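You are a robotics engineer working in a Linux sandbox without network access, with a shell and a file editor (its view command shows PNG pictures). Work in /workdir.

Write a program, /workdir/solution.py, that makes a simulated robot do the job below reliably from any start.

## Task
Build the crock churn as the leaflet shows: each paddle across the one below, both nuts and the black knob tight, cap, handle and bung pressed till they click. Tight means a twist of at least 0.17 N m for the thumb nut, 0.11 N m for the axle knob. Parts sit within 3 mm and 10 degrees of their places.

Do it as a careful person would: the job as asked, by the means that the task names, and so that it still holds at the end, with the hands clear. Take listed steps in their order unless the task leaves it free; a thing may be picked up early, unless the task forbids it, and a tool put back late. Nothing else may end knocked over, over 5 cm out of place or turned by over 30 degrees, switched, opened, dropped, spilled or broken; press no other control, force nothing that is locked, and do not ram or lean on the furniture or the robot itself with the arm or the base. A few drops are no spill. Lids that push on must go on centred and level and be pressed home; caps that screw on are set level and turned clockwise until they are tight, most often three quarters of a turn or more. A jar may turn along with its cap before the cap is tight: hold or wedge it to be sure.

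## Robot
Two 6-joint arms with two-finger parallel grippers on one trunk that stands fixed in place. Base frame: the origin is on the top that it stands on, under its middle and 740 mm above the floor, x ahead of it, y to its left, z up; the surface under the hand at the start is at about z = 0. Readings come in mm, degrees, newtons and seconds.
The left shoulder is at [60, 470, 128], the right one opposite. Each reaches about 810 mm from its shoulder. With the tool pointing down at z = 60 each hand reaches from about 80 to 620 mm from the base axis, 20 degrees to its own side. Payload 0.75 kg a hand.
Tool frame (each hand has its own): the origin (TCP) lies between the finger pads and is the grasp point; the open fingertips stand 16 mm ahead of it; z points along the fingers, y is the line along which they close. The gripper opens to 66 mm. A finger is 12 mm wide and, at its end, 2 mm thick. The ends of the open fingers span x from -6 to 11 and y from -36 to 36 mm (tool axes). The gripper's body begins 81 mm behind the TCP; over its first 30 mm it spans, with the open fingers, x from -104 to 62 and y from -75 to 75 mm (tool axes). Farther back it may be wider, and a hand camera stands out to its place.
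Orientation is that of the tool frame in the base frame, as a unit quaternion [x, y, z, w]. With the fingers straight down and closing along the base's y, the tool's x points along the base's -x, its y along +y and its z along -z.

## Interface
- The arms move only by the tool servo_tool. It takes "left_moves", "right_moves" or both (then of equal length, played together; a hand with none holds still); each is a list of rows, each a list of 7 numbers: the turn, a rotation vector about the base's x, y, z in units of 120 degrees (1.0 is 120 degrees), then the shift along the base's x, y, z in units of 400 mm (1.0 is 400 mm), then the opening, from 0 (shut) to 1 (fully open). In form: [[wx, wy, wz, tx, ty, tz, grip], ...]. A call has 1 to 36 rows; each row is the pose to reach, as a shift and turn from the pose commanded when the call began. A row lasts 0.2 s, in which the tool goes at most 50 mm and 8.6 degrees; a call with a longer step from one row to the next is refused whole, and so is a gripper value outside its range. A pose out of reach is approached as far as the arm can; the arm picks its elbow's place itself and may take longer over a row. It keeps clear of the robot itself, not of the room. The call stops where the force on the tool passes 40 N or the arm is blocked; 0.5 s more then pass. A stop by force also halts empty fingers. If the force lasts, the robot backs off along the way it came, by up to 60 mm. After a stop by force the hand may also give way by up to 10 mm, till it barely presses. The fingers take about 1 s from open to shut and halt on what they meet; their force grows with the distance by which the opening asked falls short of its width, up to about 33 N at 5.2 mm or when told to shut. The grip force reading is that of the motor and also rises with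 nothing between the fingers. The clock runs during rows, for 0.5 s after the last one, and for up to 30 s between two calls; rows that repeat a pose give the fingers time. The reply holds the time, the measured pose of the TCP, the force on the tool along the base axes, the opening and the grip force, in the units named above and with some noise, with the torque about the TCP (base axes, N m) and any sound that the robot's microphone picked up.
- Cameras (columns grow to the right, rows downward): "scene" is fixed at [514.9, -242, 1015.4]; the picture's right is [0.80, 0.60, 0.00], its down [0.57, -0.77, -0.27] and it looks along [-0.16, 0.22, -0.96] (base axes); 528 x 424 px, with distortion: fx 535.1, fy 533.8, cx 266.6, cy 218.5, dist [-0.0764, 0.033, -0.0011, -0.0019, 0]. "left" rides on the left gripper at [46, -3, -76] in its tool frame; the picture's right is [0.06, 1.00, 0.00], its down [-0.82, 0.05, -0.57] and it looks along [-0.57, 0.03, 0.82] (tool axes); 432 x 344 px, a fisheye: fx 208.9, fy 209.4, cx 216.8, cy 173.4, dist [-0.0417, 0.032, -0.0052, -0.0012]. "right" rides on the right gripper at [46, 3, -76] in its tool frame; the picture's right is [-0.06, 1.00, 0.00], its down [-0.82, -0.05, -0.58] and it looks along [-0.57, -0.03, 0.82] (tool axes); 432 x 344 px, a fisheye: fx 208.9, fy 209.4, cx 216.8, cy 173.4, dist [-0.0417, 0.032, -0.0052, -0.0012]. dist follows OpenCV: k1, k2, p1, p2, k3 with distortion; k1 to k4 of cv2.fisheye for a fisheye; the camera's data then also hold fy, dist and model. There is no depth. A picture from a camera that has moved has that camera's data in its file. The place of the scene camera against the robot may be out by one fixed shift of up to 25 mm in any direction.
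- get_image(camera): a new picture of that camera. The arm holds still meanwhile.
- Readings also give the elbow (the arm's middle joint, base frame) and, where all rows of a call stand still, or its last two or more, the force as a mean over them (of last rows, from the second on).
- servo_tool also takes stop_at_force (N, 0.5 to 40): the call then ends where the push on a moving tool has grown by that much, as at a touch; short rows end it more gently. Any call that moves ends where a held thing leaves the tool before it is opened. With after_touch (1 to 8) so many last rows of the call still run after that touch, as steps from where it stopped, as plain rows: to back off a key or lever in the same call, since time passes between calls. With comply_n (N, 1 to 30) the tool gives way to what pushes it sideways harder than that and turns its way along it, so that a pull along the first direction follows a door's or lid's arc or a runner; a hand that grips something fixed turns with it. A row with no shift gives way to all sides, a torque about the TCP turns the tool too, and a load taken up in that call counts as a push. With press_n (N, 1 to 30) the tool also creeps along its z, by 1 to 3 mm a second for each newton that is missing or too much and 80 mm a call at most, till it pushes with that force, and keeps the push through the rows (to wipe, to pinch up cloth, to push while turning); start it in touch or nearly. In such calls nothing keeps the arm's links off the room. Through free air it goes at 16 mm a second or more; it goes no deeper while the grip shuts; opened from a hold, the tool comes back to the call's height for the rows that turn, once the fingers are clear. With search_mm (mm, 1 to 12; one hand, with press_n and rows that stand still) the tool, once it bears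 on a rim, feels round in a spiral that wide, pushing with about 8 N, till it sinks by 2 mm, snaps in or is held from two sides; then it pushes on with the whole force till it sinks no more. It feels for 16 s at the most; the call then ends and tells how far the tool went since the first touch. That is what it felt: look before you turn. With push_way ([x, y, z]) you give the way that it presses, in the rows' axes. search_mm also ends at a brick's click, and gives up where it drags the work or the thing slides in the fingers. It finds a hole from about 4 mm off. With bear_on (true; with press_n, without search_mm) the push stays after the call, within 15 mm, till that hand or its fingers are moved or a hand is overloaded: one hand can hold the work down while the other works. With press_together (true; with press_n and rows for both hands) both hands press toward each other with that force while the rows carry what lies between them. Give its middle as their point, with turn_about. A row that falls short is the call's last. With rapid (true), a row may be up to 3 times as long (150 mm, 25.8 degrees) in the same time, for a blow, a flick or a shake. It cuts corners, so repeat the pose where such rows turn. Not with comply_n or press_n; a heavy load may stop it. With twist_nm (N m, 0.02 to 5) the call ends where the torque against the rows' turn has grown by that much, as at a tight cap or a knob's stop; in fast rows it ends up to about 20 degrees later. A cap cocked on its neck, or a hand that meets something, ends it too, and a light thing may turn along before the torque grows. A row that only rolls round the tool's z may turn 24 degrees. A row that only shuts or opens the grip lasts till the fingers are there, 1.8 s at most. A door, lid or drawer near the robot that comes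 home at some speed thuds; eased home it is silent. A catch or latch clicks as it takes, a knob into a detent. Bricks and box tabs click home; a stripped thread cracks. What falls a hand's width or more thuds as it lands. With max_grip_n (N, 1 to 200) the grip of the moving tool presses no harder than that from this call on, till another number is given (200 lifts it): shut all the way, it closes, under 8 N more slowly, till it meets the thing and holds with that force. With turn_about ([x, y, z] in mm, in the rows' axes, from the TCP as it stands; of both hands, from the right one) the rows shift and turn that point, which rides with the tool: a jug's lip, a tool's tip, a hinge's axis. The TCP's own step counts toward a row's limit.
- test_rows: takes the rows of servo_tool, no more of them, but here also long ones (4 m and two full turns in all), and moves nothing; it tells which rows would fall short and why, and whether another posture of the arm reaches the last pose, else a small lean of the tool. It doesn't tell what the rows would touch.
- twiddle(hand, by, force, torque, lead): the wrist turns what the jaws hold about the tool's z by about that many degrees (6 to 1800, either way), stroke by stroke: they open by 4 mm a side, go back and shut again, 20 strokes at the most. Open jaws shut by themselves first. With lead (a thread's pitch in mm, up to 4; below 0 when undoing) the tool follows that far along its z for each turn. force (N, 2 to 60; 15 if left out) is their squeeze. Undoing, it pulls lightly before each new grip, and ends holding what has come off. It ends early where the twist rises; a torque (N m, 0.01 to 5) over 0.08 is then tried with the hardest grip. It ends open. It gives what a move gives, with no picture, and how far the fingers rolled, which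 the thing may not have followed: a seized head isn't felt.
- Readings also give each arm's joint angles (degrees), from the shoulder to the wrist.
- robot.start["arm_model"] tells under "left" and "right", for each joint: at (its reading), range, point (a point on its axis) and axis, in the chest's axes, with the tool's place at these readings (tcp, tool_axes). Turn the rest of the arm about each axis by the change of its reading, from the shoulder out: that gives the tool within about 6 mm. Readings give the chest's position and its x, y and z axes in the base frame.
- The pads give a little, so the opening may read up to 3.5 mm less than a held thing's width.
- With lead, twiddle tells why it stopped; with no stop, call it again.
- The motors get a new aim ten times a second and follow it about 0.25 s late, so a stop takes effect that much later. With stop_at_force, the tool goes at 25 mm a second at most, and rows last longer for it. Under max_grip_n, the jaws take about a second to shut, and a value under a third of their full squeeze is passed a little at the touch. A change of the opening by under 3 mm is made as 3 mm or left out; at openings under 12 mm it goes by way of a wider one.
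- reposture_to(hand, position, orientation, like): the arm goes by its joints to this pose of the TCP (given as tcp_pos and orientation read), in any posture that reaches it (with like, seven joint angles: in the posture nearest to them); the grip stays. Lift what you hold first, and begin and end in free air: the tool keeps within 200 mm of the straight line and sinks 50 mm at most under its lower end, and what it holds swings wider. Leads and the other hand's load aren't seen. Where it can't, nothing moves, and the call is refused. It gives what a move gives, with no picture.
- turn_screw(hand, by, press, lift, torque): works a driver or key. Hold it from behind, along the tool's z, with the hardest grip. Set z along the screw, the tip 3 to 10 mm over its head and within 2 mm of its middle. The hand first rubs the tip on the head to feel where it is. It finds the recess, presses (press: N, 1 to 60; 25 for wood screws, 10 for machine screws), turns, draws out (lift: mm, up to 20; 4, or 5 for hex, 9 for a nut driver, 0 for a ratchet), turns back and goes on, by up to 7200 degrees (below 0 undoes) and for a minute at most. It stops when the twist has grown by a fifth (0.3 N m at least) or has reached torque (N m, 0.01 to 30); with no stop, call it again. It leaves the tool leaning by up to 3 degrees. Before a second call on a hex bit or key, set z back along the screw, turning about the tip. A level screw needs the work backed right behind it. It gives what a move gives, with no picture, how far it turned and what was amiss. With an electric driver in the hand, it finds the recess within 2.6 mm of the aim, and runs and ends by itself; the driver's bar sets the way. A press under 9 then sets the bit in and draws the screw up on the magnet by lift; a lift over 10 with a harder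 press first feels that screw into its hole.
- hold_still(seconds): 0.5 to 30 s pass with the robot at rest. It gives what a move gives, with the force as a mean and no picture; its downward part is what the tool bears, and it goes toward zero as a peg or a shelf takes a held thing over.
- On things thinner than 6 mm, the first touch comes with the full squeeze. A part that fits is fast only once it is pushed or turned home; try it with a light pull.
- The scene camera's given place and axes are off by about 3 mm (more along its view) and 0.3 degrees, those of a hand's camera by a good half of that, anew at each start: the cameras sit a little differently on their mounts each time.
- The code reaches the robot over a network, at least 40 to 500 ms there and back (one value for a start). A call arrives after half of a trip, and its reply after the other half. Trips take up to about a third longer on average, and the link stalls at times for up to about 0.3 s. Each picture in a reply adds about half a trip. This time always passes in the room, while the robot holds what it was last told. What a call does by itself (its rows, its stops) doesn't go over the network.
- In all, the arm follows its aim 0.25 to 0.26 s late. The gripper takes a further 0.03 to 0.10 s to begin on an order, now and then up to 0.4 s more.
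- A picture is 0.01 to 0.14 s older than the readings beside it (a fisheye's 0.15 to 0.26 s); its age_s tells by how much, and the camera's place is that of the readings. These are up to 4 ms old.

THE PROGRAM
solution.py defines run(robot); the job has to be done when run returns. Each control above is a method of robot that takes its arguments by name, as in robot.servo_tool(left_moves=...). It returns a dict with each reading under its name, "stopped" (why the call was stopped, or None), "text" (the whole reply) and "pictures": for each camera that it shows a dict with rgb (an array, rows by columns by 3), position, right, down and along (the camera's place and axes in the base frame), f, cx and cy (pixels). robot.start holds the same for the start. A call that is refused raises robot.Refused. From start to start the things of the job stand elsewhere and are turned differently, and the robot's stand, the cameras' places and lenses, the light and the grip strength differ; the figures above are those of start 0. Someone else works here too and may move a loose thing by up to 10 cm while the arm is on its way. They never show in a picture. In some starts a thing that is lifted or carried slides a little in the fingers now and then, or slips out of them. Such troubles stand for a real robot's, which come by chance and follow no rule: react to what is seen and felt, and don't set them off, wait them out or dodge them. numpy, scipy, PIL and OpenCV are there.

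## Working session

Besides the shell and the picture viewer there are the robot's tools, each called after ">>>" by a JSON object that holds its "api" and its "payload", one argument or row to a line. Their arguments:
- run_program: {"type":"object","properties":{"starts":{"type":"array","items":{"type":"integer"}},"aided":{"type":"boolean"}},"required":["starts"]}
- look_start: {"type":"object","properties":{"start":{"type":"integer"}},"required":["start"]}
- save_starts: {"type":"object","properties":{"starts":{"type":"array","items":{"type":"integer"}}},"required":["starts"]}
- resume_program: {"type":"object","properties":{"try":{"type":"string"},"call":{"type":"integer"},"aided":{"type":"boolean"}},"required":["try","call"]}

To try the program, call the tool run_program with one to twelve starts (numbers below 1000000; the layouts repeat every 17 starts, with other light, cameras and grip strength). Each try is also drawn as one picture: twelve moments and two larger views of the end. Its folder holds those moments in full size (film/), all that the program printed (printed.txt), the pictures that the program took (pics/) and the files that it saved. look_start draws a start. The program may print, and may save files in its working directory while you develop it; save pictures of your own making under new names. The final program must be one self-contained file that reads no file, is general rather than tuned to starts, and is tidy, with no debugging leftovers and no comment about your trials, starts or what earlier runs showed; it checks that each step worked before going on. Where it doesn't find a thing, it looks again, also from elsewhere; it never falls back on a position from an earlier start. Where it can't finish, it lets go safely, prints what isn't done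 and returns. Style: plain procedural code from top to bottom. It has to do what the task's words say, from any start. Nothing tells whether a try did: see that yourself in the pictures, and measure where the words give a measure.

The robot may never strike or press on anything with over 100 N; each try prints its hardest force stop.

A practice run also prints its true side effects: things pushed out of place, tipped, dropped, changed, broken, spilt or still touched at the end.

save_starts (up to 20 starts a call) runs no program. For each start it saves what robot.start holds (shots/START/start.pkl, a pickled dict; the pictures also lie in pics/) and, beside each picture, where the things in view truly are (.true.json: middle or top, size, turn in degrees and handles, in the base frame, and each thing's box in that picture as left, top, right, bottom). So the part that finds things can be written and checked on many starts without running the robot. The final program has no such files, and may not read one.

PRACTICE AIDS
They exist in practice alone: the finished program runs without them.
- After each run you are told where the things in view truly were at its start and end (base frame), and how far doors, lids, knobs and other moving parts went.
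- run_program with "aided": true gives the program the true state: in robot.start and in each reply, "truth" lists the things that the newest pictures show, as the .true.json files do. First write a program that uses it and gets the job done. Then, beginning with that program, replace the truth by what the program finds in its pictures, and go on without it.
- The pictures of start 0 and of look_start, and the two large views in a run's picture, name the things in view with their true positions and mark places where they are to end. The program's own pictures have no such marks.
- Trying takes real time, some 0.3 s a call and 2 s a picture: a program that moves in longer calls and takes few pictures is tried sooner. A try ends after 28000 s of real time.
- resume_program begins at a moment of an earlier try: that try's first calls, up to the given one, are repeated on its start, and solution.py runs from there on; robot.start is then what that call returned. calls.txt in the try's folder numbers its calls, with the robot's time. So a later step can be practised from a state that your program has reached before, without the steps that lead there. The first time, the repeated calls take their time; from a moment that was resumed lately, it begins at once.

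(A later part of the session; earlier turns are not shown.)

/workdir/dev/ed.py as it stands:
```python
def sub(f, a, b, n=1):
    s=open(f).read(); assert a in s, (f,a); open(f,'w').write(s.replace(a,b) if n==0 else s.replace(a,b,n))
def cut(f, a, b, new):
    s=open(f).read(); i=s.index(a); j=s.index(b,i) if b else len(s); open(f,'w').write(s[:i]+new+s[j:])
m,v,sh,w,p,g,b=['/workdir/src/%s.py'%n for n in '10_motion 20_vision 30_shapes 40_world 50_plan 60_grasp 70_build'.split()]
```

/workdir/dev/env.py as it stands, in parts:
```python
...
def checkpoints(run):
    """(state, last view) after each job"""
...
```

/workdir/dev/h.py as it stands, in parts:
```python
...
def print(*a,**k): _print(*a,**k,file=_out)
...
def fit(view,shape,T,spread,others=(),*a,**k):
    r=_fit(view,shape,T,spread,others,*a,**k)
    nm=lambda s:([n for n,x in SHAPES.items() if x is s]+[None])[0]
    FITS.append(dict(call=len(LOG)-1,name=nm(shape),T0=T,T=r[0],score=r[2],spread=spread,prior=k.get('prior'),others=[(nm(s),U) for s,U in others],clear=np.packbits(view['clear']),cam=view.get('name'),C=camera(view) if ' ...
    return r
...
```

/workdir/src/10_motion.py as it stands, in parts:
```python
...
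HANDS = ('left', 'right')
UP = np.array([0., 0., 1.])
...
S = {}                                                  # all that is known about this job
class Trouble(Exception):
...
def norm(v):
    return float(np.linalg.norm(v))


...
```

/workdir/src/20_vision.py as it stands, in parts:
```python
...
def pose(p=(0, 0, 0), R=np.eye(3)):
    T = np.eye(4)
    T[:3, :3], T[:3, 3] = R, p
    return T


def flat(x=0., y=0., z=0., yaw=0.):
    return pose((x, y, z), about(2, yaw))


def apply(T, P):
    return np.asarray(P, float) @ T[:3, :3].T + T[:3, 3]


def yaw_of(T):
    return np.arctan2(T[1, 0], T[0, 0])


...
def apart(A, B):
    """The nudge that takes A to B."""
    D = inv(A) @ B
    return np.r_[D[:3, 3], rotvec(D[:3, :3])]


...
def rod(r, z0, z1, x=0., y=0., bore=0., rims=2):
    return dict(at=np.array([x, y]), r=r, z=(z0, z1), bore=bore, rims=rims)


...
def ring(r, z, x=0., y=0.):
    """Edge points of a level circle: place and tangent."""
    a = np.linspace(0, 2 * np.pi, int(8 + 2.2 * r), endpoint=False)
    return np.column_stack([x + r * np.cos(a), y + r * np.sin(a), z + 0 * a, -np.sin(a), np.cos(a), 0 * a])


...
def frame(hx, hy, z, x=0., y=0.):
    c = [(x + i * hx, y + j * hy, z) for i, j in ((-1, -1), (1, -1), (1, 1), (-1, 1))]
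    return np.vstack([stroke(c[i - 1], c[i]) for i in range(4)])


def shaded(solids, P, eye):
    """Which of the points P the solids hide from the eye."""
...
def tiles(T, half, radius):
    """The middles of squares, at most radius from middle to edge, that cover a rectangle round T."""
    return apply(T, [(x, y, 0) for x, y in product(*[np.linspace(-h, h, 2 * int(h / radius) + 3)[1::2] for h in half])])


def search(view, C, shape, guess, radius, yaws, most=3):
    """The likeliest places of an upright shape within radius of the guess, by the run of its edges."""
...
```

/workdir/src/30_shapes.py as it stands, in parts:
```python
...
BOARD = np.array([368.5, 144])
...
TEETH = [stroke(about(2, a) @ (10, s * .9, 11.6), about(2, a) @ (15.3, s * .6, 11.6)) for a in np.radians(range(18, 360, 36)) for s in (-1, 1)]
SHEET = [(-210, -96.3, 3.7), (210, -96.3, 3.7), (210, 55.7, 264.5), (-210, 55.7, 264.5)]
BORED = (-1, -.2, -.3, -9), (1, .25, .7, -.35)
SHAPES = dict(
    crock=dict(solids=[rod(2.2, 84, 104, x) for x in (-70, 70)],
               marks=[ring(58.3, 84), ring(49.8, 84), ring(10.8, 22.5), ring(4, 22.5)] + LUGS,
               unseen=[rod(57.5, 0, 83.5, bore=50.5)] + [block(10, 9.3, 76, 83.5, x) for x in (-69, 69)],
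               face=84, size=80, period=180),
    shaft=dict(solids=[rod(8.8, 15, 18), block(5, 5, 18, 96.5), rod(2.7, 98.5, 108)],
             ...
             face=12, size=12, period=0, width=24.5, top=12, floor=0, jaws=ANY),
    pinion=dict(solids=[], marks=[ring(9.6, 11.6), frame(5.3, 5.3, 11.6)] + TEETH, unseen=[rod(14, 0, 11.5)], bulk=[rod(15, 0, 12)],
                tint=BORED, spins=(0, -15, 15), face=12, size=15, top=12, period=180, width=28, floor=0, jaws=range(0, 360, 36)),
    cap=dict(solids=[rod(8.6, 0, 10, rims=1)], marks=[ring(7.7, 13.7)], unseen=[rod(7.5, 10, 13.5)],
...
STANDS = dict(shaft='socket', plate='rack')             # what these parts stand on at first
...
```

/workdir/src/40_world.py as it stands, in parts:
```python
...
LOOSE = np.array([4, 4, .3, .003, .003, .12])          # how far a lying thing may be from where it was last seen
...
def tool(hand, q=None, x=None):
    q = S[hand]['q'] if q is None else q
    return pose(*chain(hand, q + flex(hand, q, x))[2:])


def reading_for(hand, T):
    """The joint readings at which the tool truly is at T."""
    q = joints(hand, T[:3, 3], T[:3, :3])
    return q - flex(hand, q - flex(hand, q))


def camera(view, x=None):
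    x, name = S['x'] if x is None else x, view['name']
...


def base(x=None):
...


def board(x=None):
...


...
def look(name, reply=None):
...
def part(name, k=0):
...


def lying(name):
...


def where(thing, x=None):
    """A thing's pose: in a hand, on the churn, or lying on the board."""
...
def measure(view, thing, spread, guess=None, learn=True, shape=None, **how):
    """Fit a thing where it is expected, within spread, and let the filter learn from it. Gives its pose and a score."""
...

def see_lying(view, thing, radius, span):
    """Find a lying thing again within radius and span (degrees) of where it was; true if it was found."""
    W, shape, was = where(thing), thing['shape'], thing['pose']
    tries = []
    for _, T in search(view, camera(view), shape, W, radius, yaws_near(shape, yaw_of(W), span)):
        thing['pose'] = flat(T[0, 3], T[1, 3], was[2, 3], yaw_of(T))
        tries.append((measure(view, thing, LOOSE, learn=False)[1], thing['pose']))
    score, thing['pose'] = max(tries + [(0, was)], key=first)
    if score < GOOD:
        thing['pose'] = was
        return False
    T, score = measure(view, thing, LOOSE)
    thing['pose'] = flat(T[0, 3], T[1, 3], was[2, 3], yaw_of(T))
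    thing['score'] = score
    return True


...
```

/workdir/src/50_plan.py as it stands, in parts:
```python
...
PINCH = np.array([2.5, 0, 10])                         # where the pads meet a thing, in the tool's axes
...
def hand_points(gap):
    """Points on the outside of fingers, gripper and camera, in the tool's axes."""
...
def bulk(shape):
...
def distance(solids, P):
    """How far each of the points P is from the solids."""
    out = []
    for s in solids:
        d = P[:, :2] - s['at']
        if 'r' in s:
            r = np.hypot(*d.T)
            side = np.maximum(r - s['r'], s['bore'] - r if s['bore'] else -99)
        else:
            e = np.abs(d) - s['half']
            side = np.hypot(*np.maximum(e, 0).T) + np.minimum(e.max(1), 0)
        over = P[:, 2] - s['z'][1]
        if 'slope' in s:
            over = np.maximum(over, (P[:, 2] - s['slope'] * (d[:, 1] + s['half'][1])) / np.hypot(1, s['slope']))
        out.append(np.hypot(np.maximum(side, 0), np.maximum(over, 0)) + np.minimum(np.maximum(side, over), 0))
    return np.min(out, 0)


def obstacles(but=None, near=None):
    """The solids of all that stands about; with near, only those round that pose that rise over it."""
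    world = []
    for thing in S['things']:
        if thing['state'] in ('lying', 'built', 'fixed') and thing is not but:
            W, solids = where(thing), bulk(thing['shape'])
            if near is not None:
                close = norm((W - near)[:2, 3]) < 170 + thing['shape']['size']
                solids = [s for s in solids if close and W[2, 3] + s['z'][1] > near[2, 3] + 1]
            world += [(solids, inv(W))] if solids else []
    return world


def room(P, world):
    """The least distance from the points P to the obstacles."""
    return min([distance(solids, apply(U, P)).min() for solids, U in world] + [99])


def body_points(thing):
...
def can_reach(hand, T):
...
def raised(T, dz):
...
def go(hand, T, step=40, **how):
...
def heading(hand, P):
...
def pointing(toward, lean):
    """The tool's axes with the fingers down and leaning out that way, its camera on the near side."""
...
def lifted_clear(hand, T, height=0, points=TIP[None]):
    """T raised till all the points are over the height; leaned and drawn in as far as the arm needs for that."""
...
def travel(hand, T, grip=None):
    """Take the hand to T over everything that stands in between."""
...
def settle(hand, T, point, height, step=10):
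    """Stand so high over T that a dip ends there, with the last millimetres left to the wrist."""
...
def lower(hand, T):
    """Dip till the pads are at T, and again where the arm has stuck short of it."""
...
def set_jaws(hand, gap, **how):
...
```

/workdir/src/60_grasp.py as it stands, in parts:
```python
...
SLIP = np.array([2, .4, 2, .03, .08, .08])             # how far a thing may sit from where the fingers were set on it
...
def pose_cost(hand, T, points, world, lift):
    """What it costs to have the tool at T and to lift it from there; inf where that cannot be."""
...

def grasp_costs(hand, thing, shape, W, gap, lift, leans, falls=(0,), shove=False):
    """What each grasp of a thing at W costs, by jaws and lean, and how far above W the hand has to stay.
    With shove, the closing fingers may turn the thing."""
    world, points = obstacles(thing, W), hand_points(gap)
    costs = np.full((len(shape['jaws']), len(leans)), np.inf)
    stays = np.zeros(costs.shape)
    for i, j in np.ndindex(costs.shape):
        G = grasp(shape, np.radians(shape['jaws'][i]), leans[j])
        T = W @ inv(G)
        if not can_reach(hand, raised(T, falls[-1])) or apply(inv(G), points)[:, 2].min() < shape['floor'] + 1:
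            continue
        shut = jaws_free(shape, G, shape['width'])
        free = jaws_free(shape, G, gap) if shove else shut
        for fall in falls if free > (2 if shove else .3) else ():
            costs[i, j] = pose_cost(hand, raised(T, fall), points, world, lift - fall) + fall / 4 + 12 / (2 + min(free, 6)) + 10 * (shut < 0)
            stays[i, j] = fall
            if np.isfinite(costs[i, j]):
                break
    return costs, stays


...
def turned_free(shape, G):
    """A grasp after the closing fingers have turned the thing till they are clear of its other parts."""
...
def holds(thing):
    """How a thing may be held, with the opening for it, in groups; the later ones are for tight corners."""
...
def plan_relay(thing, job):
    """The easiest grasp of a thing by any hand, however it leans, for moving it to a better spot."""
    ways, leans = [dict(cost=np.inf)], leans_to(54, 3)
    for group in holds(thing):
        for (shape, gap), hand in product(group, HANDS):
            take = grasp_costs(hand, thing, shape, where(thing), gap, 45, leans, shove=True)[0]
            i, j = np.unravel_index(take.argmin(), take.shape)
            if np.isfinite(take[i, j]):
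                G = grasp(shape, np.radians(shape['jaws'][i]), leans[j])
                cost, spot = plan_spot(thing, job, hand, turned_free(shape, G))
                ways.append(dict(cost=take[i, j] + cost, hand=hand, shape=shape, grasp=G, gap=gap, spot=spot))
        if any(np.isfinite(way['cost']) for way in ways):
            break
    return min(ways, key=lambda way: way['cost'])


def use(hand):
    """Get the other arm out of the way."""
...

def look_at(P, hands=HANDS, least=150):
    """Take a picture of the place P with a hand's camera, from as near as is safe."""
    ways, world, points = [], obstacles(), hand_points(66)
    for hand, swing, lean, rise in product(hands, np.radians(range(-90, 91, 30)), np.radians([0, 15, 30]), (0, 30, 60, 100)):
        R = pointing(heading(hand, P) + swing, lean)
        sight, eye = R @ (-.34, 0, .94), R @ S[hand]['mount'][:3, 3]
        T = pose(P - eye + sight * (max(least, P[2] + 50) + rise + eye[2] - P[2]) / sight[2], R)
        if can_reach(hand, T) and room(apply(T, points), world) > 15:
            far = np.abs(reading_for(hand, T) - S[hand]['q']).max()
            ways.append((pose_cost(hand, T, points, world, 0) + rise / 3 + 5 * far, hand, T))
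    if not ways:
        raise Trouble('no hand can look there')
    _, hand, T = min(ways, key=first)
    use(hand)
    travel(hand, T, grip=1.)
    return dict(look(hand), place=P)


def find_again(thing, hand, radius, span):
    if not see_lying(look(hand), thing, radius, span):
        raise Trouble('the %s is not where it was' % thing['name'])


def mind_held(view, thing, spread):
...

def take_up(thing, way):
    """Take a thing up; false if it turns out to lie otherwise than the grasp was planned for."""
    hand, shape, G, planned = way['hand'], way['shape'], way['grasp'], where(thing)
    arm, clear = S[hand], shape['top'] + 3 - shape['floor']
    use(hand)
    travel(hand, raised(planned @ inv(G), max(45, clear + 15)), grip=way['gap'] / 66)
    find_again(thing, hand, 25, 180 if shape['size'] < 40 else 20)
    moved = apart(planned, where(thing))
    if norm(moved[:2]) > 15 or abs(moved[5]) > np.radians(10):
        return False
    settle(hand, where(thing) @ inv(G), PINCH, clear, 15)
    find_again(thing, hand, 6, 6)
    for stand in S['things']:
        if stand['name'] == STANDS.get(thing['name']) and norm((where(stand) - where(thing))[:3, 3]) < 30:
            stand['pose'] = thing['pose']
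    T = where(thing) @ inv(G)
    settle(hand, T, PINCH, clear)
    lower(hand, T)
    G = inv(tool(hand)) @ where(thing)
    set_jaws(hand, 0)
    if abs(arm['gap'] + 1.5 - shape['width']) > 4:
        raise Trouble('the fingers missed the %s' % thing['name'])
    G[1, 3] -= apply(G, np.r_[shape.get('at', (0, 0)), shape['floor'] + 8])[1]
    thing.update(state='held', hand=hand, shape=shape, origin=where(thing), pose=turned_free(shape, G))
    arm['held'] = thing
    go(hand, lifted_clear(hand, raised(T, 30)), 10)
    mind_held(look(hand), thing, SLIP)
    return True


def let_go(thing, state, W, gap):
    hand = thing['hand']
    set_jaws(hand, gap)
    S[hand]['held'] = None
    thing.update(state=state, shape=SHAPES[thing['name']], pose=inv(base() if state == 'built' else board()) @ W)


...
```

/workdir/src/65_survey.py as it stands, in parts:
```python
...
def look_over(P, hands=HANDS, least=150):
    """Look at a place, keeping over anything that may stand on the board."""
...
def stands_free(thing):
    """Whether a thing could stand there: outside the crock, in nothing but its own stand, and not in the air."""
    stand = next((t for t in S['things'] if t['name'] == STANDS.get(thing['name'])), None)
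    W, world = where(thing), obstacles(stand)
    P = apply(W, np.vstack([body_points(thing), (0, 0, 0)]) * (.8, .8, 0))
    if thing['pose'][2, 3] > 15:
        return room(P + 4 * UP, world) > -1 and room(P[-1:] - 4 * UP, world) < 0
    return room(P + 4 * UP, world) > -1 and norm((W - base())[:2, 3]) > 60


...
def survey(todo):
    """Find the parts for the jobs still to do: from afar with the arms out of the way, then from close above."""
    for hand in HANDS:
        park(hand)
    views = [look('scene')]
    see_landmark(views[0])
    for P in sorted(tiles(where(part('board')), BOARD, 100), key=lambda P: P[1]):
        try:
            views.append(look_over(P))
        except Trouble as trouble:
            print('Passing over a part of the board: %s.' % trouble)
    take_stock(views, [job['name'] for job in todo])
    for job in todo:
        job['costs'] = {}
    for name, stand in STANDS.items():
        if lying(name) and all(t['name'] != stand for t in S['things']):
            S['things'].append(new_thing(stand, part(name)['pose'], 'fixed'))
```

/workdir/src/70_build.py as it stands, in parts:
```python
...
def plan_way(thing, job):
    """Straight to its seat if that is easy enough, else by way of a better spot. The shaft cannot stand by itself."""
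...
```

```bash
cd /workdir; ./show 034_start241 1560 1720 200 | head -90; grep CHECKPOINT runs/034_start239/trace.txt runs/034_start241/trace.txt runs/034_start245/trace.txt | awk '{print $1,$3,$5,$7}' | sed 's/runs.//; s/.trace.txt:==//' | tr '\n' ';'
```

```text
1562.0 #976 travel right miss [-1.1  1.  -7.2]
1562.0 #977 see_landmark 0.77 [309.  -56.6 127.4  12. ]
1562.0 #977 see_built bung 0.57 [0.4 -36.9 104.4 | tilt -3.5 1.2 yaw 45.1]
1563.6 #978 set_jaws 0.0 -> 0.0 
1566.6 #980 dip h 10.0 at 9.9 err 0.78 0.41 -> tool [0.3 -38.5 151.4 | tilt 0.2 -0.9 yaw 109.9] Fz -2 
1566.6 #980 settle askew [-0.2 -0.   0. ]
1569.1 #981 dip h -4.0 at 0.5 err 0.50 -1.46 -> tool [-1.0 -40.0 141.9 | tilt -0.5 -0.0 yaw 109.9] Fz -5 
1570.9 #982 bear_down 4 tool [-1.1 -39.9 141.7 | tilt -0.5 -0.0 yaw 109.9] F [6.5, 10.4, 10.2] gap 0.0 
1572.7 #983 bear_down 7 tool [-1.3 -39.9 141.7 | tilt -0.5 -0.0 yaw 109.9] F [-1.0, -2.2, 7.2] gap 0.0 
1574.6 #984 bear_down 10 tool [-3.6 -40.7 139.8 | tilt -0.4 0.0 yaw 110.0] F [-4.6, -8.4, 6.7] gap 0.0 
1576.4 #985 bear_down 13 tool [-4.0 -40.7 139.4 | tilt -0.5 0.1 yaw 109.9] F [-1.9, -4.1, 14.2] gap 0.0 
1578.2 #986 bear_down 16 tool [-4.3 -41.0 139.5 | tilt -0.4 0.0 yaw 109.9] F [-2.7, -4.6, 17.7] gap 0.0 
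1580.1 #987 bear_down 19 tool [-4.6 -41.2 139.2 | tilt -0.4 0.0 yaw 109.9] F [2.5, 4.7, 25.7] gap 0.0 
1581.9 #988 bear_down 22 tool [-4.7 -41.1 139.0 | tilt -0.5 0.1 yaw 109.9] F [-1.3, -2.3, 27.7] gap 0.0 
1583.7 #989 bear_down 25 tool [-4.8 -40.9 138.7 | tilt -0.7 0.1 yaw 109.9] F [-3.4, -7.1, 29.0] gap 0.0 
1584.8 #990 bear_down 28 tool [-7.4 -42.3 138.7 | tilt -0.8 -0.0 yaw 109.5] F [-2.5, -5.4, -1.6] gap 0.0 ['stops so far: 1, the hardest at 40 N', 'stopped in row 3 (right hand): the force on the tool 
1586.7 #991 bear_down 0 tool [-7.5 -41.4 143.5 | tilt -0.6 -0.2 yaw 109.5] F [2.4, 5.0, -3.5] gap 0.0 ['stops so far: 1, the hardest at 40 N']
1588.8 #992 go right miss [-0.   0.8 11. ] F [-6.4, -9.8, -6.3]  ['stops so far: 1, the hardest at 40 N']
1591.1 #994 travel right miss [ 0.5 -1.4  4.2]
1591.1 #994 travel right miss [ 0.5 -1.4  4.2]
1591.1 #995 see_landmark 0.75 [309.1 -56.3 127.4  12. ]
1591.1 #995 see_built bung 0.54 [-0.9 -37.0 103.8 | tilt -6.9 -1.0 yaw 45.3]
1592.8 #996 set_jaws 0.0 -> 0.0 ['stops so far: 1, the hardest at 40 N']
1596.5 #998 dip h 10.0 at 9.7 err 2.63 -0.49 -> tool [-3.8 -38.0 150.4 | tilt 0.6 -0.8 yaw 109.9] Fz 1 ['stops so far: 1, the hardest at 40 N']
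1596.5 #998 settle askew [ 0.4  0.6 -0. ]
1598.9 #999 dip h -4.0 at 1.7 err -0.71 -0.51 -> tool [-2.5 -41.6 142.4 | tilt 0.5 -0.5 yaw 109.9] Fz -3 ['stops so far: 1, the hardest at 40 N']
1600.7 #1000 bear_down 4 tool [-3.0 -41.2 139.4 | tilt 0.4 -0.3 yaw 110.1] F [3.8, 5.5, 3.9] gap 0.0 ['stops so far: 1, the hardest at 40 N']
1602.6 #1001 bear_down 7 tool [-3.0 -41.1 139.4 | tilt 0.4 -0.4 yaw 110.0] F [-0.1, -0.8, 5.8] gap 0.0 ['stops so far: 1, the hardest at 40 N']
1604.4 #1002 bear_down 10 tool [-3.1 -41.0 139.3 | tilt 0.4 -0.4 yaw 110.0] F [1.5, 1.2, 11.3] gap 0.0 ['stops so far: 1, the hardest at 40 N']
1606.2 #1003 bear_down 13 tool [-3.2 -40.8 139.3 | tilt 0.4 -0.4 yaw 110.0] F [4.0, 6.8, 18.9] gap 0.0 ['stops so far: 1, the hardest at 40 N']
1608.0 #1004 bear_down 16 tool [-3.0 -40.4 139.4 | tilt 0.4 -0.4 yaw 110.0] F [2.7, 4.2, 19.5] gap 0.0 ['stops so far: 1, the hardest at 40 N']
1609.9 #1005 bear_down 19 tool [-3.2 -40.3 139.1 | tilt 0.5 -0.6 yaw 110.0] F [9.7, 14.5, 29.7] gap 0.0 ['stops so far: 1, the hardest at 40 N']
1611.7 #1006 bear_down 22 tool [-3.5 -40.1 138.8 | tilt 0.6 -0.5 yaw 109.9] F [10.4, 15.4, 33.7] gap 0.0 ['stops so far: 1, the hardest at 40 N']
1613.5 #1007 bear_down 0 tool [-5.6 -35.3 139.2 | tilt 0.2 0.8 yaw 109.8] F [0.1, 0.8, -1.6] gap 0.0 ['stops so far: 1, the hardest at 40 N']
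1615.6 #1008 go right miss [-0.1  1.3  1.5] F [2.1, 3.1, 0.7]  ['stops so far: 1, the hardest at 40 N']
TROUBLE the bung does not click @ 1615.6 #1008 put_in/press_home ['stops so far: 1, the hardest at 40 N']
Trouble with the bung: the bung does not click.
1616.4 #1009 set_jaws 0.0 -> 0.0 ['stops so far: 1, the hardest at 40 N']
1619.1 #1010 go right miss [-0.3  0.2  2.3] F [6.0, 9.1, 5.4]  ['stops so far: 1, the hardest at 40 N']
1620.9 #1011 travel right miss [ 2.7  0.3 -1.7]
1620.9 #1012 see_landmark 0.63 [308.8 -57.1 127.4  11.9]
1620.9 #1012 see_built bung 0.45 [-2.0 -38.3 99.4 | tilt 0.5 3.7 yaw 44.9]
1620.9 #1012 see_built bung 0.45 [-2.2 -37.8 102.5 | tilt 1.5 4.1 yaw 44.9]
1620.9 #1012 see_built bung 0.44 [-2.7 -36.3 109.0 | tilt -1.7 3.7 yaw 45.0]
1620.9 #1012 look_at_seat 0.45 [-2.0 -38.3 99.4 | tilt 0.5 3.7 yaw 44.9]
1626.9 #1014 travel right miss [-5.5  0.1  4. ]
1626.9 #1015 see_landmark 0.71 [307.7 -57.8 127.4  12.2]
1630.2 #1016 travel right miss [-1.6 -0.5 -3. ]
1632.6 #1018 travel right miss [ 1.3 -2.1 -2.1]
1635.4 #1020 travel right miss [1.2 0.7 3.6]
1637.8 #1022 travel right miss [-0.7 -2.3 -3. ]
1641.2 #1024 travel right miss [ 2.6  1.8 -0.6]
1647.0 #1027 travel right miss [-3.6  0.9  2.9]
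1651.6 #1029 travel left miss [-1.2  0.9 -2.9]
1654.6 #1031 travel left miss [ 2.7  6.  -0.8]
1657.3 #1033 travel left miss [ 1.9 -1.1  2.8]
1657.3 #1034 survey cpu 108 
1657.3 #1034 recover built finished False
1664.9 #1035 travel left miss [ 2.5 -2.6 -2.4]
1670.2 #1037 travel right miss [-2.1  4.6 -4.3]
1670.2 #1038 see_landmark 0.78 [307.8 -57.3 127.4  12.2]
1670.2 #1038 see_built bung 0.52 [-3.2 -41.7 100.0 | tilt -0.3 11.5 yaw 44.4]
1672.0 #1039 set_jaws 0.0 -> 0.0 ['stops so far: 1, the hardest at 40 N']
1675.1 #1041 dip h 10.0 at 10.1 err 0.33 0.01 -> tool [-2.5 -40.1 146.7 | tilt 0.9 -1.2 yaw 109.7] Fz -2 ['stops so far: 1, the hardest at 40 N']
1675.1 #1041 settle askew [ 0.4  0.4 -0. ]
1677.5 #1042 dip h -4.0 at 2.9 err -0.94 0.02 -> tool [-2.0 -41.6 139.5 | tilt 0.7 -0.8 yaw 110.1] Fz -1 ['stops so far: 1, the hardest at 40 N']
1679.3 #1043 bear_down 4 tool [-2.1 -41.4 139.3 | tilt 0.8 -0.9 yaw 110.1] F [7.3, 10.8, 10.0] gap 0.0 ['stops so far: 1, the hardest at 40 N']
1681.2 #1044 bear_down 7 tool [-2.1 -41.4 139.3 | tilt 0.8 -1.1 yaw 110.0] F [5.8, 12.2, 14.3] gap 0.0 ['stops so far: 1, the hardest at 40 N']
1683.0 #1045 bear_down 10 tool [-2.1 -41.2 139.4 | tilt 0.8 -1.1 yaw 110.0] F [-1.4, -0.7, 8.1] gap 0.0 ['stops so far: 1, the hardest at 40 N']
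1684.8 #1046 bear_down 13 tool [-2.1 -41.1 139.3 | tilt 0.8 -1.1 yaw 110.0] F [4.2, 9.4, 18.9] gap 0.0 ['stops so far: 1, the hardest at 40 N']
1686.7 #1047 bear_down 16 tool [-2.2 -41.2 139.2 | tilt 0.8 -1.1 yaw 110.0] F [5.9, 10.5, 25.2] gap 0.0 ['stops so far: 1, the hardest at 40 N']
1688.5 #1048 bear_down 19 tool [-2.2 -41.3 139.0 | tilt 0.8 -1.1 yaw 110.0] F [8.1, 9.9, 29.2] gap 0.0 ['stops so far: 1, the hardest at 40 N']
1690.3 #1049 bear_down 22 tool [0.5 -39.6 135.4 | tilt 1.2 -0.8 yaw 110.3] F [0.6, 3.1, 25.3] gap 0.0 ['heard: snap', 'stops so far: 1, the hardest at 40 N']
1692.2 #1050 bear_down 0 tool [-2.4 -35.3 135.3 | tilt 0.4 0.1 yaw 110.3] F [7.2, 14.0, 6.0] gap 0.0 ['stops so far: 1, the hardest at 40 N']
1694.2 #1051 go right miss [-0.7  1.9 -1.2] F [-7.7, -12.0, -4.6]  ['stops so far: 1, the hardest at 40 N']
1699.4 #1053 travel right miss [-4.  -0.3  7.3]
1705.0 #1055 travel left miss [-2.2  1.6 -3.3]
1705.0 #1056 see_landmark 0.77 [307.9 -58.5 127.1  12.3]
1705.0 #1056 see_built bung 0.76 [-0.3 -36.7 97.6 | tilt -0.3 0.2 yaw 0.0]
1705.0 #1056 check bung None TRUTH 
1711.0 #1058 travel left miss [2.2 1.  1.2]
The churn is built.
034_start239 shaft 60 148.2;034_start239 paddle 96 222.8;034_start239 paddle 131 293.1;034_start239 paddle 169 368.5;034_start239 paddle 207 444.5;034_start239 plate 233 491.9;034_start239 nut 417 775.1;034_start239 nut 579 1022.2;034_start241 shaft 59 139.1;034_start241 paddle 81 181.0;034_start241 paddle 116 245.4;034_start241 paddle 152 313.7;034_start241 paddle 187 377.5;034_start241 plate 209 412.8;034_start241 nut 401 684.4;034_start241 nut 562 908.7;034_start241 pinion 600 972.9;034_start241 cap 658 1074.6;034_start241 wheel 700 1149.3;034_start241 knob 893 1407.7;034_start241 handle 948 1506.6;034_start241 bung 1055 1705.0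;034_start245 shaft 59 137.6;034_start245 paddle 125 279.7;034_start245 paddle 163 346.0;034_start245 paddle 201 415.3;034_start245 paddle 239 481.8;034_start245 plate 262 517.6;034_start245 nut 415 751.2;034_start245 nut 572 960.6;034_start245 pinion 674 1145.9;034_start245 cap 731 1240.8;034_start245 wheel 774 1313.0;034_start245 knob 975 1564.3;034_start245 handle 1032 1663.5;034_start245 bung 1088 1758.6;
```

```bash
cd /workdir; cat > /tmp/pk.py <<'E'
import glob,re
for d in sorted(glob.glob('/workdir/runs/03[024]_start*')):
    job='';out={}
    for l in open(d+'/trace.txt'):
        if l.startswith('-----'): job=l.split()[2]
        if job in('cap','handle','bung'):
            m=re.search(r'bear_down (\S+) ',l)
            if m:
                f=float(m[1]); o=out.setdefault(job,[])
                if f==4: o.append('')
                if f>0 and o: o[-1]='%d%s'%(f,'!' if 'snap' in l else 'S' if 'stopped in' in l else '')
    print(d[-12:],' | '.join('%s %s'%(k,' '.join(v)) for k,v in out.items()))
E
python /tmp/pk.py
```

```text
030_start200 
030_start207 cap 7 16! | handle 7 13! | bung 7 16!
030_start208 cap 10 13! | handle 10 10! | bung 10 25!
030_start212 cap 10 16! | handle 10 16! | bung 4 16!
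030_start213 cap 10! | handle 7 16! | bung 7 16!
030_start215 cap 10! | handle 7 13! | bung 7 13!
030_start216 cap 10 16! | handle 7 13! | bung 10 16!
030_start217 
030_start218 cap 7 16! | handle 7 16! | bung 10 22!
030_start219 cap 10 13! | handle 7 16! | bung 7 16!
030_start220 cap 10 13! | handle 10! | bung 7 16!
030_start221 cap 10 10! | handle 10! | bung 7 16!
032_start222 cap 10! | handle 7 10! | bung 7 16!
032_start223 cap 10 10! | handle 7 10! | bung 10 13!
032_start224 
032_start225 cap 4 16! | handle 7 13! | bung 4 13!
032_start226 cap 10 13!
032_start227 cap 7 19! | handle 10 16! | bung 10 16!
032_start228 
032_start229 cap 7 13! | handle 7 13! | bung 7 16!
032_start230 cap 7 13! | handle 10 13! | bung 10 13!
032_start232 cap 10 10! | handle 10 13! | bung 7 13!
032_start233 cap 7 16! | handle 10! | bung 10 16!
032_start234 cap 10 13! | handle 7 13! | bung 7 16!
034_start235 cap 7 13! | handle 7 16! | bung 7 19!
034_start236 cap 10 16! | handle 10 10! | bung 10 16!
034_start237 cap 7 16! | handle 4 10! | bung 7 16!
034_start238 cap 10 13! | handle 7 13! | bung 10 16!
034_start239 
034_start240 cap 10 13! | handle 4 13! | bung 7 16!
034_start241 cap 10 16! | handle 4 16! | bung 4 28S 22 22!
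034_start242 cap 7 13! | handle 10 16! | bung 4 16!
034_start243 cap 10 10! | handle 7 16! | bung 4 22!
034_start244 cap 7 13! | handle 7 16! | bung 10 16!
034_start245 cap 10 13! | handle 10 13! | bung 7 13!
034_start246 cap 10 10! | handle 7 16! | bung 10 13!
```

```bash
cd /workdir; cat > /tmp/e1.py <<'E'
exec(open('/workdir/dev/ed.py').read())
sv='/workdir/src/65_survey.py'; rn='/workdir/src/80_run.py'
# pinion bore
sub(sh,"SHEET = [","SQUARE_BORE = dict(solids=[], marks=[frame(5.3, 5.3, 11.6)])\nSHEET = [")
sub(sh,"marks=[ring(9.6, 11.6), frame(5.3, 5.3, 11.6)] + TEETH, unseen=[rod(14, 0, 11.5)], bulk=[rod(15, 0, 12)],\n                tint=BORED,",
       "marks=[ring(9.6, 11.6)] + SQUARE_BORE['marks'] + TEETH, unseen=[rod(14, 0, 11.5)],\n                bulk=[rod(15, 0, 12)], tint=BORED,")
sub(w,'''def see_lying(view, thing, radius, span):''','''def keyed(view, W):
    """The pinion at W, turned by as many teeth as make its square bore fit the picture best."""
    def score(U):
        return fit(view, SQUARE_BORE, inv(camera(view)) @ U, np.array([.25, .25, .2, .002, .002, .03]), reaches=(1.2, 1))[2]
    return max((W @ flat(yaw=a) for a in np.radians([0, 36, -36, 72, -72])), key=score)


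def see_lying(view, thing, radius, span):''')
sub(w,'''    T, score = measure(view, thing, LOOSE)
    thing['pose'] = flat(T[0, 3], T[1, 3], was[2, 3], yaw_of(T))
''','''    T, score = measure(view, thing, LOOSE)
    if thing['name'] == 'pinion' and span > 36:
        T = keyed(view, T)
    thing['pose'] = flat(T[0, 3], T[1, 3], was[2, 3], yaw_of(T))
''')
# undersides
sub(p,"        over = P[:, 2] - s['z'][1]\n","        over = np.maximum(P[:, 2] - s['z'][1], s.get('under', -999) - P[:, 2])\n")
cut(p,"def obstacles(","def room(",'''def obstacles(but=None, near=None, roofed=False):
    """The solids of all that stands about; with near, only those round that pose that rise over it. Each blocks all
    that is under it too; with roofed, only as much of that as a hand needs to hover and to lift."""
    world = []
    for thing in S['things']:
        if thing['state'] in ('lying', 'built', 'fixed') and thing is not but:
            W, solids = where(thing), bulk(thing['shape'])
            if near is not None:
                close = norm((W - near)[:2, 3]) < 170 + thing['shape']['size']
                solids = [s for s in solids if close and W[2, 3] + s['z'][1] > near[2, 3] + 1]
            if roofed:
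                solids = [dict(s, under=s['z'][0] - 45) for s in solids]
            world += [(solids, inv(W))] if solids else []
    return world


''')
sub(sv,"W, world = where(thing), obstacles(stand)","W, world = where(thing), obstacles(stand, roofed=True)")
E
python /tmp/e1.py; grep -n "pinion=" -A2 src/30_shapes.py; ./show 034_start239 1020 1125 170 | head -40; python - <<'E'
exec(open('/workdir/dev/env.py').read())
for name,view in checkpoints('034_start239'): pass
print(name, S['x'][24:28], np.degrees(S['x'][26]))
for t in S['things']: print(t['name'],t['state'],(inv(base())@where(t))[:3,3].round(), round(np.degrees(yaw_of(inv(base())@where(t)))))
E
```

```text
34:    pinion=dict(solids=[], marks=[ring(9.6, 11.6)] + SQUARE_BORE['marks'] + TEETH, unseen=[rod(14, 0, 11.5)],
35-                bulk=[rod(15, 0, 12)], tint=BORED, spins=(0, -15, 15), face=12, size=15, top=12, period=180, width=28, floor=0, jaws=range(0, 360, 36)),
36-    cap=dict(solids=[rod(8.6, 0, 10, rims=1)], marks=[ring(7.7, 13.7)], unseen=[rod(7.5, 10, 13.5)],
1022.2 #579 travel left miss [ 1.3 -2.3  7.2]
1022.2 #580 see_landmark 0.72 [324.7 -60.9 132.7   7.8]
1022.2 #580 see_built nut 0.80 [70.7 -0.8 96.1 | tilt -0.3 0.5 yaw -0.0]
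1022.2 #580 check nut None TRUTH 
----- 8 pinion
1022.2 #580 plan_way pinion left cost 64 relay gap 50
1027.6 #581 travel left miss [-0.3  2.1 -0.1]
1027.6 #582 see_lying pinion False 0.69 [151.2 -69.3 0.0 | tilt 0.0 0.0 yaw -177.2]
TROUBLE the pinion is not where it was @ 1027.6 #582 put_in/fetch/take_up/find_again []
Trouble with the pinion: the pinion is not where it was.
1029.0 #583 set_jaws 50.0 -> 50.0 
1031.5 #584 go left miss [ 1.7 -1.1 -0.6] F [-2.7, 3.7, -3.8]  
1036.4 #586 travel left miss [-4.9  0.2  1.2]
1036.4 #587 see_landmark 0.86 [324.4 -61.1 132.6   7.8]
1040.2 #588 travel right miss [-1.4 -1.5 -5.5]
1042.8 #590 travel right miss [-0.4 -1.  -0.5]
1046.0 #592 travel right miss [1.8 0.8 1.8]
1048.7 #594 travel right miss [ 0.5  0.2 -2. ]
1052.0 #596 travel right miss [ 1.1  1.1 -0.4]
1058.1 #599 travel right miss [-3.5  0.4  3.2]
1062.8 #601 travel left miss [ 2.3 -2.2 -4.7]
1066.5 #603 travel left miss [ 0.8 -3.5  3.4]
1069.4 #605 travel left miss [-0.1  1.4  2.9]
1069.4 #606 survey cpu 89 wheel 0.75 [271, 35, 0, 3] knob 0.80 [278, -136, 0, -177] handle 0.73 [338, -133, 0, -178] cap 0.71 [212, -67, 0, -178] bung 0.63 [304, -64, 0, 
1069.4 #606 recover lying finished False
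1086.2 #607 travel left miss [ 0.   0.2 -6.8]
1086.2 #608 see_landmark 0.86 [324.4 -61.1 132.6   7.8]
1090.0 #609 travel right miss [-0.6  0.6 -4.7]
1092.6 #611 travel right miss [ 1.6 -1.2 -0.2]
1095.8 #613 travel right miss [ 0.7 -1.7  0.4]
1098.5 #615 travel right miss [ 1.9 -0.4 -2.3]
1101.9 #617 travel right miss [ 0.9 -1.5  1. ]
1107.8 #620 travel right miss [-3.7  1.7  1.8]
1112.5 #622 travel left miss [-2.1 -2.6 -2.6]
1115.9 #624 travel left miss [ 2.  -0.9  6.8]
1118.9 #626 travel left miss [ 1.  -1.1  0.6]
1118.9 #627 survey cpu 104 wheel 0.75 [271, 35, 0, 3] knob 0.80 [278, -135, 0, -177] handle 0.72 [338, -133, 0, -178] cap 0.71 [212, -67, 0, -178] bung 0.60 [305, -64, 0,
TROUBLE the pinion cannot be found @ 1118.9 #627 put_in []
Trouble with the pinion: the pinion cannot be found.
nut [324.67 -60.93   2.32   7.84] 132.68348128183246
crock built [ 0. -1.  0.] 0
board fixed [  3. -44.   0.] -178
leaflet fixed [-14. 226. -10.] 4
plate built [ 0.  0. 84.] 0
wheel lying [271.  34.   0.] 3
paddle built [ 1. -1. 65.] -88
paddle built [ 0. -0. 53.] 3
paddle built [ 0. -0. 26.] 1
paddle built [ 1. -1. 38.] -88
shaft built [-0.  0.  8.] 2
nut built [-70.   1.  97.] 0
knob lying [ 279. -136.    0.] -178
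nut built [71. -1. 96.] 0
handle lying [ 339. -134.    0.] -178
cap lying [213. -67.   0.] -178
pinion lying [151. -69.   0.] -177
bung lying [305. -65.   0.] -133
socket fixed [145.  52.   0.] -177
rack fixed [-241.   21.   12.] 2
```

```bash
cd /workdir; cat > /tmp/e2.py <<'E'
exec(open('/workdir/dev/ed.py').read())
sv='/workdir/src/65_survey.py'; rn='/workdir/src/80_run.py'
sub(sh,"""                bulk=[rod(15, 0, 12)], tint=BORED, spins=(0, -15, 15), face=12, size=15, top=12, period=180, width=28, floor=0, jaws=range(0, 360, 36)),""",
"""                bulk=[rod(15, 0, 12)], tint=BORED, spins=(0, -15, 15),
                face=12, size=15, top=12, period=180, width=28, floor=0, jaws=range(0, 360, 36)),""")
sub(g,"leans, falls=(0,), shove=False):","leans, falls=(0,), shove=False, roofed=False):")
sub(g,"world, points = obstacles(thing, W), hand_points(gap)","world, points = obstacles(thing, W, roofed), hand_points(gap)")
sub(g,"    for group in holds(thing):\n","    for roofed, group in product((False, True), holds(thing)):\n")
sub(g,"gap, 45, leans, shove=True)[0]","gap, 45, leans, shove=True, roofed=roofed)[0]")
cut(g,"def take_up(","def let_go(",'''def out_from_under(thing, way):
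    """Where the plate hangs over a thing or over the hand that takes it: the shift that brings both into the open."""
    W, world = where(thing), obstacles(thing)
    P = apply(W, np.vstack([body_points(thing), apply(inv(way['grasp']), hand_points(way['gap']))]))
    if room(P, world) >= min(room(P, obstacles(thing, roofed=True)), 10):
        return np.zeros(3)
    away = (W - base())[:3, 3]
    return max((away * f for f in np.linspace(0, 1, 17)), key=lambda shift: min(room(P + shift + 30 * UP, world), 12))


def close_on(thing, way, clear):
    """From above a thing: go down round it, shut the fingers and lift it a little."""
    hand, shape, G = way['hand'], way['shape'], way['grasp']
    settle(hand, where(thing) @ inv(G), PINCH, clear, 15)
    find_again(thing, hand, 6, 6)
    for stand in S['things']:
        if stand['name'] == STANDS.get(thing['name']) and norm((where(stand) - where(thing))[:3, 3]) < 30:
            stand['pose'] = thing['pose']
    T = where(thing) @ inv(G)
    settle(hand, T, PINCH, clear)
    lower(hand, T)
    G = inv(tool(hand)) @ where(thing)
    set_jaws(hand, 0)
    if abs(S[hand]['gap'] + 1.5 - shape['width']) > 4:
        raise Trouble('the fingers missed the %s' % thing['name'])
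    G[1, 3] -= apply(G, np.r_[shape.get('at', (0, 0)), shape['floor'] + 8])[1]
    thing.update(state='held', hand=hand, shape=shape, origin=where(thing), pose=turned_free(shape, G))
    S[hand]['held'] = thing
    go(hand, lifted_clear(hand, raised(T, 30)), 10)


def take_up(thing, way):
    """Take a thing up; false if it turns out to lie otherwise than the grasp was planned for."""
    hand, shape, planned, aside = way['hand'], way['shape'], where(thing), out_from_under(thing, way)
    T, clear = pose(aside) @ planned @ inv(way['grasp']), shape['top'] + 3 - shape['floor']
    use(hand)
    travel(hand, raised(T, max(45, clear + 15)), grip=way['gap'] / 66)
    find_again(thing, hand, 25, 180 if shape['size'] < 40 else 20)
    moved = apart(planned, where(thing))
    if norm(moved[:2]) > 15 or abs(moved[5]) > np.radians(10):
        return False
    try:
        close_on(thing, way, clear)
    finally:
        if aside.any():
            go(hand, raised(T, 30), 10)
    mind_held(look(hand), thing, SLIP)
    return True


''')
cut(g,"def look_at(","def find_again(",'''def look_at(P, hands=HANDS, least=150):
    """Take a picture of the place P with a hand's camera, from as near as is safe and past the churn if that can be."""
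    ways, world, points = [], obstacles(), hand_points(66)
    churn = [(t['shape']['solids'] + t['shape'].get('unseen', []), inv(where(t))) for t in S['things'] if t['state'] == 'built']
    for hand, swing, lean, rise in product(hands, np.radians(range(-90, 91, 30)), np.radians([0, 15, 30]), (0, 30, 60, 100)):
        R = pointing(heading(hand, P) + swing, lean)
        sight, mount = R @ (-.34, 0, .94), R @ S[hand]['mount'][:3, 3]
        eye = P + sight * (max(least, P[2] + 50) + rise + mount[2] - P[2]) / sight[2]
        T = pose(eye - mount, R)
        if can_reach(hand, T) and room(apply(T, points), world) > 15:
            far = np.abs(reading_for(hand, T) - S[hand]['q']).max()
            hidden = P[2] < 30 and any(shaded(solids, apply(U, [P]), apply(U, eye))[0] for solids, U in churn)
            ways.append((pose_cost(hand, T, points, world, 0) + rise / 3 + 5 * far + 60 * hidden, hand, T))
    if not ways:
        raise Trouble('no hand can look there')
    _, hand, T = min(ways, key=first)
    use(hand)
    travel(hand, T, grip=1.)
    return dict(look(hand), place=P)


''')
E
python /tmp/e2.py
cat > /tmp/t1.py <<'E'
exec(open('/workdir/dev/env.py').read())
run=sys.argv[1]; stage=int(sys.argv[2])
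for i,(name,view) in enumerate(checkpoints(run)):
    if i==stage: break
job=S['todo'][0]; print(run,'next',job['name'],S['x'][24:27])
thing=lying(job['name'])[0]; r=SHAPES[job['name']]['size']
for a in range(0,360,20):
    for gapmm in (3,12):
        p=(58+r+gapmm)*np.array([np.cos(np.radians(a)),np.sin(np.radians(a))])
        thing['pose']=inv(board())@base()@flat(*p,0,0.3)
        t0=time.process_time(); way=plan_way(thing,job)
        s='%3d %2d %s free %s '%(a,gapmm,p.round(),stands_free.__call__(thing) if 0 else '')
        if np.isfinite(way['cost']):
            T=where(thing)@inv(way['grasp'])
            s+='%s cost %.0f lean %.0f gap %.0f aside %s %s'%(way['hand'],way['cost'],np.degrees(np.arccos(-T[2,2])),way['gap'],out_from_under(thing,way).round(),'relay' if 'spot' in way else '')
        else: s+='NONE'
        print(s,'cpu %.1f'%(time.process_time()-t0),flush=True)
E
python /tmp/t1.py 034_start239 7
```

```text
034_start239 next pinion [324.67 -60.93   2.32]
  0  3 [76.  0.] free  NONE cpu 3.5
  0 12 [85.  0.] free  left cost 116 lean 36 gap 50 aside [-18.  20.   0.] relay cpu 3.7
 20  3 [71. 26.] free  NONE cpu 3.6
 20 12 [80. 29.] free  left cost 128 lean 42 gap 50 aside [-28.  15.   0.] relay cpu 3.7
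 40  3 [58. 49.] free  NONE cpu 3.4
 40 12 [65. 55.] free  right cost 113 lean 30 gap 50 aside [-37.   5.   0.] relay cpu 4.5
 60  3 [38. 66.] free  NONE cpu 3.1
 60 12 [43. 74.] free  NONE cpu 3.1
 80  3 [13. 75.] free  NONE cpu 2.7
 80 12 [15. 84.] free  NONE cpu 2.7
100  3 [-13.  75.] free  NONE cpu 2.6
100 12 [-15.  84.] free  NONE cpu 2.6
120  3 [-38.  66.] free  NONE cpu 2.5
120 12 [-42.  74.] free  NONE cpu 2.4
140  3 [-58.  49.] free  NONE cpu 2.4
140 12 [-65.  55.] free  right cost 116 lean 30 gap 50 aside [  1. -32.   0.] relay cpu 2.8
160  3 [-71.  26.] free  NONE cpu 2.4
160 12 [-80.  29.] free  right cost 159 lean 39 gap 50 aside [ 14. -34.   0.] relay cpu 2.6
180  3 [-76.   0.] free  right cost 151 lean 51 gap 50 aside [ 26. -28.   0.] relay cpu 2.6
180 12 [-85.   0.] free  right cost 120 lean 33 gap 50 aside [ 18. -20.   0.] relay cpu 2.6
200  3 [-71. -26.] free  NONE cpu 2.2
200 12 [-80. -29.] free  right cost 159 lean 39 gap 50 aside [ 33. -17.   0.] relay cpu 2.4
220  3 [-58. -49.] free  NONE cpu 2.0
220 12 [-65. -55.] free  NONE cpu 2.0
240  3 [-38. -66.] free  NONE cpu 2.0
240 12 [-43. -74.] free  left cost 125 lean 36 gap 50 aside [16.  3.  0.] relay cpu 2.4
260  3 [-13. -75.] free  left cost 114 lean 33 gap 38 aside [12.  8.  0.] relay cpu 2.1
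260 12 [-15. -84.] free  left cost 100 lean 27 gap 50 aside [0. 0. 0.] relay cpu 1.5
280  3 [ 13. -75.] free  left cost 114 lean 33 gap 38 aside [ 9. 11.  0.] relay cpu 2.2
280 12 [ 15. -84.] free  left cost 100 lean 27 gap 50 aside [0. 0. 0.] relay cpu 1.6
300  3 [ 38. -66.] free  left cost 129 lean 42 gap 50 aside [ 8. 27.  0.] relay cpu 2.9
300 12 [ 43. -74.] free  left cost 117 lean 30 gap 38 aside [ 5. 15.  0.] relay cpu 2.2
320  3 [ 58. -49.] free  NONE cpu 2.9
320 12 [ 65. -55.] free  left cost 111 lean 33 gap 50 aside [-2. 42.  0.] relay cpu 3.2
340  3 [ 71. -26.] free  NONE cpu 3.2
340 12 [ 80. -29.] free  left cost 135 lean 45 gap 50 aside [-12.  29.   0.] relay cpu 3.5
```

```bash
cd /workdir; cat > /tmp/e3.py <<'E'
exec(open('/workdir/dev/ed.py').read())
sv='/workdir/src/65_survey.py'; rn='/workdir/src/80_run.py'
sub(sv,"""    for P in sorted(tiles(where(part('board')), BOARD, 100), key=lambda P: P[1]):
""","""    under_plate = [apply(base(), (x, 0, 0)) for x in (-62, 62) if S['landmark']['name'] == 'plate']
    for P in sorted([*tiles(where(part('board')), BOARD, 100), *under_plate], key=lambda P: P[1]):
""")
E
python /tmp/e3.py
cat > /tmp/t2.py <<'E'
exec(open('/workdir/dev/env.py').read())
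got=[]
use=lambda h:None
def travel(h,T,grip=None): got.append((h,T))
for run,stage in (('034_start239',7),('034_start238',7),('034_start241',12),('034_start244',9)):
    look=globals()['_look'] if '_look' in globals() else look; _look=look
    for i,(name,view) in enumerate(checkpoints(run)):
        if i==stage: break
    look=lambda h:{}
    print(run,S['x'][24:27])
    under_plate = [apply(base(), (x, 0, 0)) for x in (-62, 62) if S['landmark']['name'] == 'plate']
    for P in sorted([*tiles(where(part('board')), BOARD, 100), *under_plate], key=lambda P: P[1]):
        try: look_over(P)
        except Trouble as e: print(e); continue
        h,T=got[-1]; eye=(inv(base())@T@S[h]['mount'])[:3,3]
        print('  P',apply(inv(base()),P).round(),h,'eye',eye.round(),'lean %.0f'%np.degrees(np.arccos(-T[2,2])))
    if 'pinion' in [j['name'] for j in S['todo']] and run.endswith('239'):
        job=S['todo'][0]; thing=lying('pinion')[0]
        for p in ((81,1),(79,0),(83,3)):
          for yaw in (0,.15,.3,.45):
            thing['pose']=inv(board())@base()@flat(*p,0,yaw); way=plan_way(thing,job); print(p,yaw,way['cost'],way.get('gap'),stands_free(dict(thing)) )
E
python /tmp/t2.py
```

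```text
034_start239 [324.67 -60.93   2.32]
  P [-276.   16.    0.] right eye [-250.   92.  220.] lean 0
  P [-270. -128.    0.] right eye [-230.   32.  235.] lean 15
  P [-92.  24.   0.] right eye [-97. 103. 220.] lean 0
  P [-62.   0.   0.] right eye [-135.   31.  220.] lean 0
  P [ -86. -120.    0.] right eye [-96.  44. 235.] lean 15
  P [62.  0.  0.] left eye [121.  53. 219.] lean 0
  P [92. 32.  0.] left eye [155.  80. 219.] lean 0
  P [  98. -112.    0.] left eye [145. -48. 219.] lean 0
  P [276.  40.   0.] left eye [355.  33. 219.] lean 0
  P [ 282. -104.    0.] left eye [358. -80. 219.] lean 0
(81, 1) 0 inf None False
(81, 1) 0.15 inf None False
(81, 1) 0.3 123.19697063691302 50 False
(81, 1) 0.45 150.97958410235876 50 False
(79, 0) 0 inf None False
(79, 0) 0.15 inf None False
(79, 0) 0.3 127.11417222560173 50 False
(79, 0) 0.45 159.3998263655766 50 False
(83, 3) 0 inf None False
(83, 3) 0.15 inf None False
(83, 3) 0.3 121.1806732971625 50 False
(83, 3) 0.45 130.0929765043473 50 False
034_start238 [283.85  31.67   0.82]
  P [-275. -109.    0.] right eye [-351. -131.  218.] lean 0
  P [-272.   35.    0.] right eye [-331.  -17.  218.] lean 0
  P [ -90. -113.    0.] right eye [-169. -125.  218.] lean 0
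  P [-62.   0.   0.] right eye [-136.  -29.  218.] lean 0
  P [-87.  30.   0.] left eye [-86. 109. 217.] lean 0
  P [  94. -118.    0.] right eye [ -68. -134.  233.] lean 15
  P [62. -0.  0.] left eye [116.  58. 217.] lean 0
  P [97. 26.  0.] left eye [ 69. 100. 217.] lean 0
  P [ 278. -122.    0.] left eye [172.   2. 233.] lean 15
  P [281.  22.   0.] left eye [226.  79. 217.] lean 0
034_start241 [308.85 -56.84   2.23]
  P [-274.   -3.    0.] right eye [-256.   83.  243.] lean 0
  P [-256. -146.    0.] right eye [-235.   12.  229.] lean 15
  P [-92.  20.   0.] right eye [-109.  107.  243.] lean 0
  P [-62.   0.   0.] right eye [-123.   63.  243.] lean 0
  P [ -73. -122.    0.] right eye [-102.   35.  229.] lean 15
  P [91. 44.  0.] right eye [ 43. 117. 243.] lean 0
  P [62.  0.  0.] left eye [147. -21. 243.] lean 0
  P [110. -99.   0.] left eye [ 197. -104.  243.] lean 0
  P [274.  68.   0.] left eye [348.  20. 243.] lean 0
  P [292. -75.   0.] left eye [379. -90. 243.] lean 0
034_start244 [319.67 -61.34   2.32]
  P [-273.   23.    0.] right eye [-245.  106.  243.] lean 0
  P [-267. -121.    0.] right eye [-229.   34.  229.] lean 15
  P [-89.  30.   0.] right eye [-95. 117. 243.] lean 0
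  P [-62.   0.   0.] right eye [-143.   34.  243.] lean 0
  P [ -83. -114.    0.] right eye [-94.  45. 229.] lean 15
  P [96. 36.  0.] right eye [ 56. 115. 243.] lean 0
  P [62.  0.  0.] left eye [146. -29. 246.] lean 0
  P [ 101. -108.    0.] left eye [ 189. -120.  246.] lean 0
  P [280.  43.   0.] left eye [351. -10. 246.] lean 0
  P [ 285. -101.    0.] left eye [ 371. -122.  246.] lean 0
```

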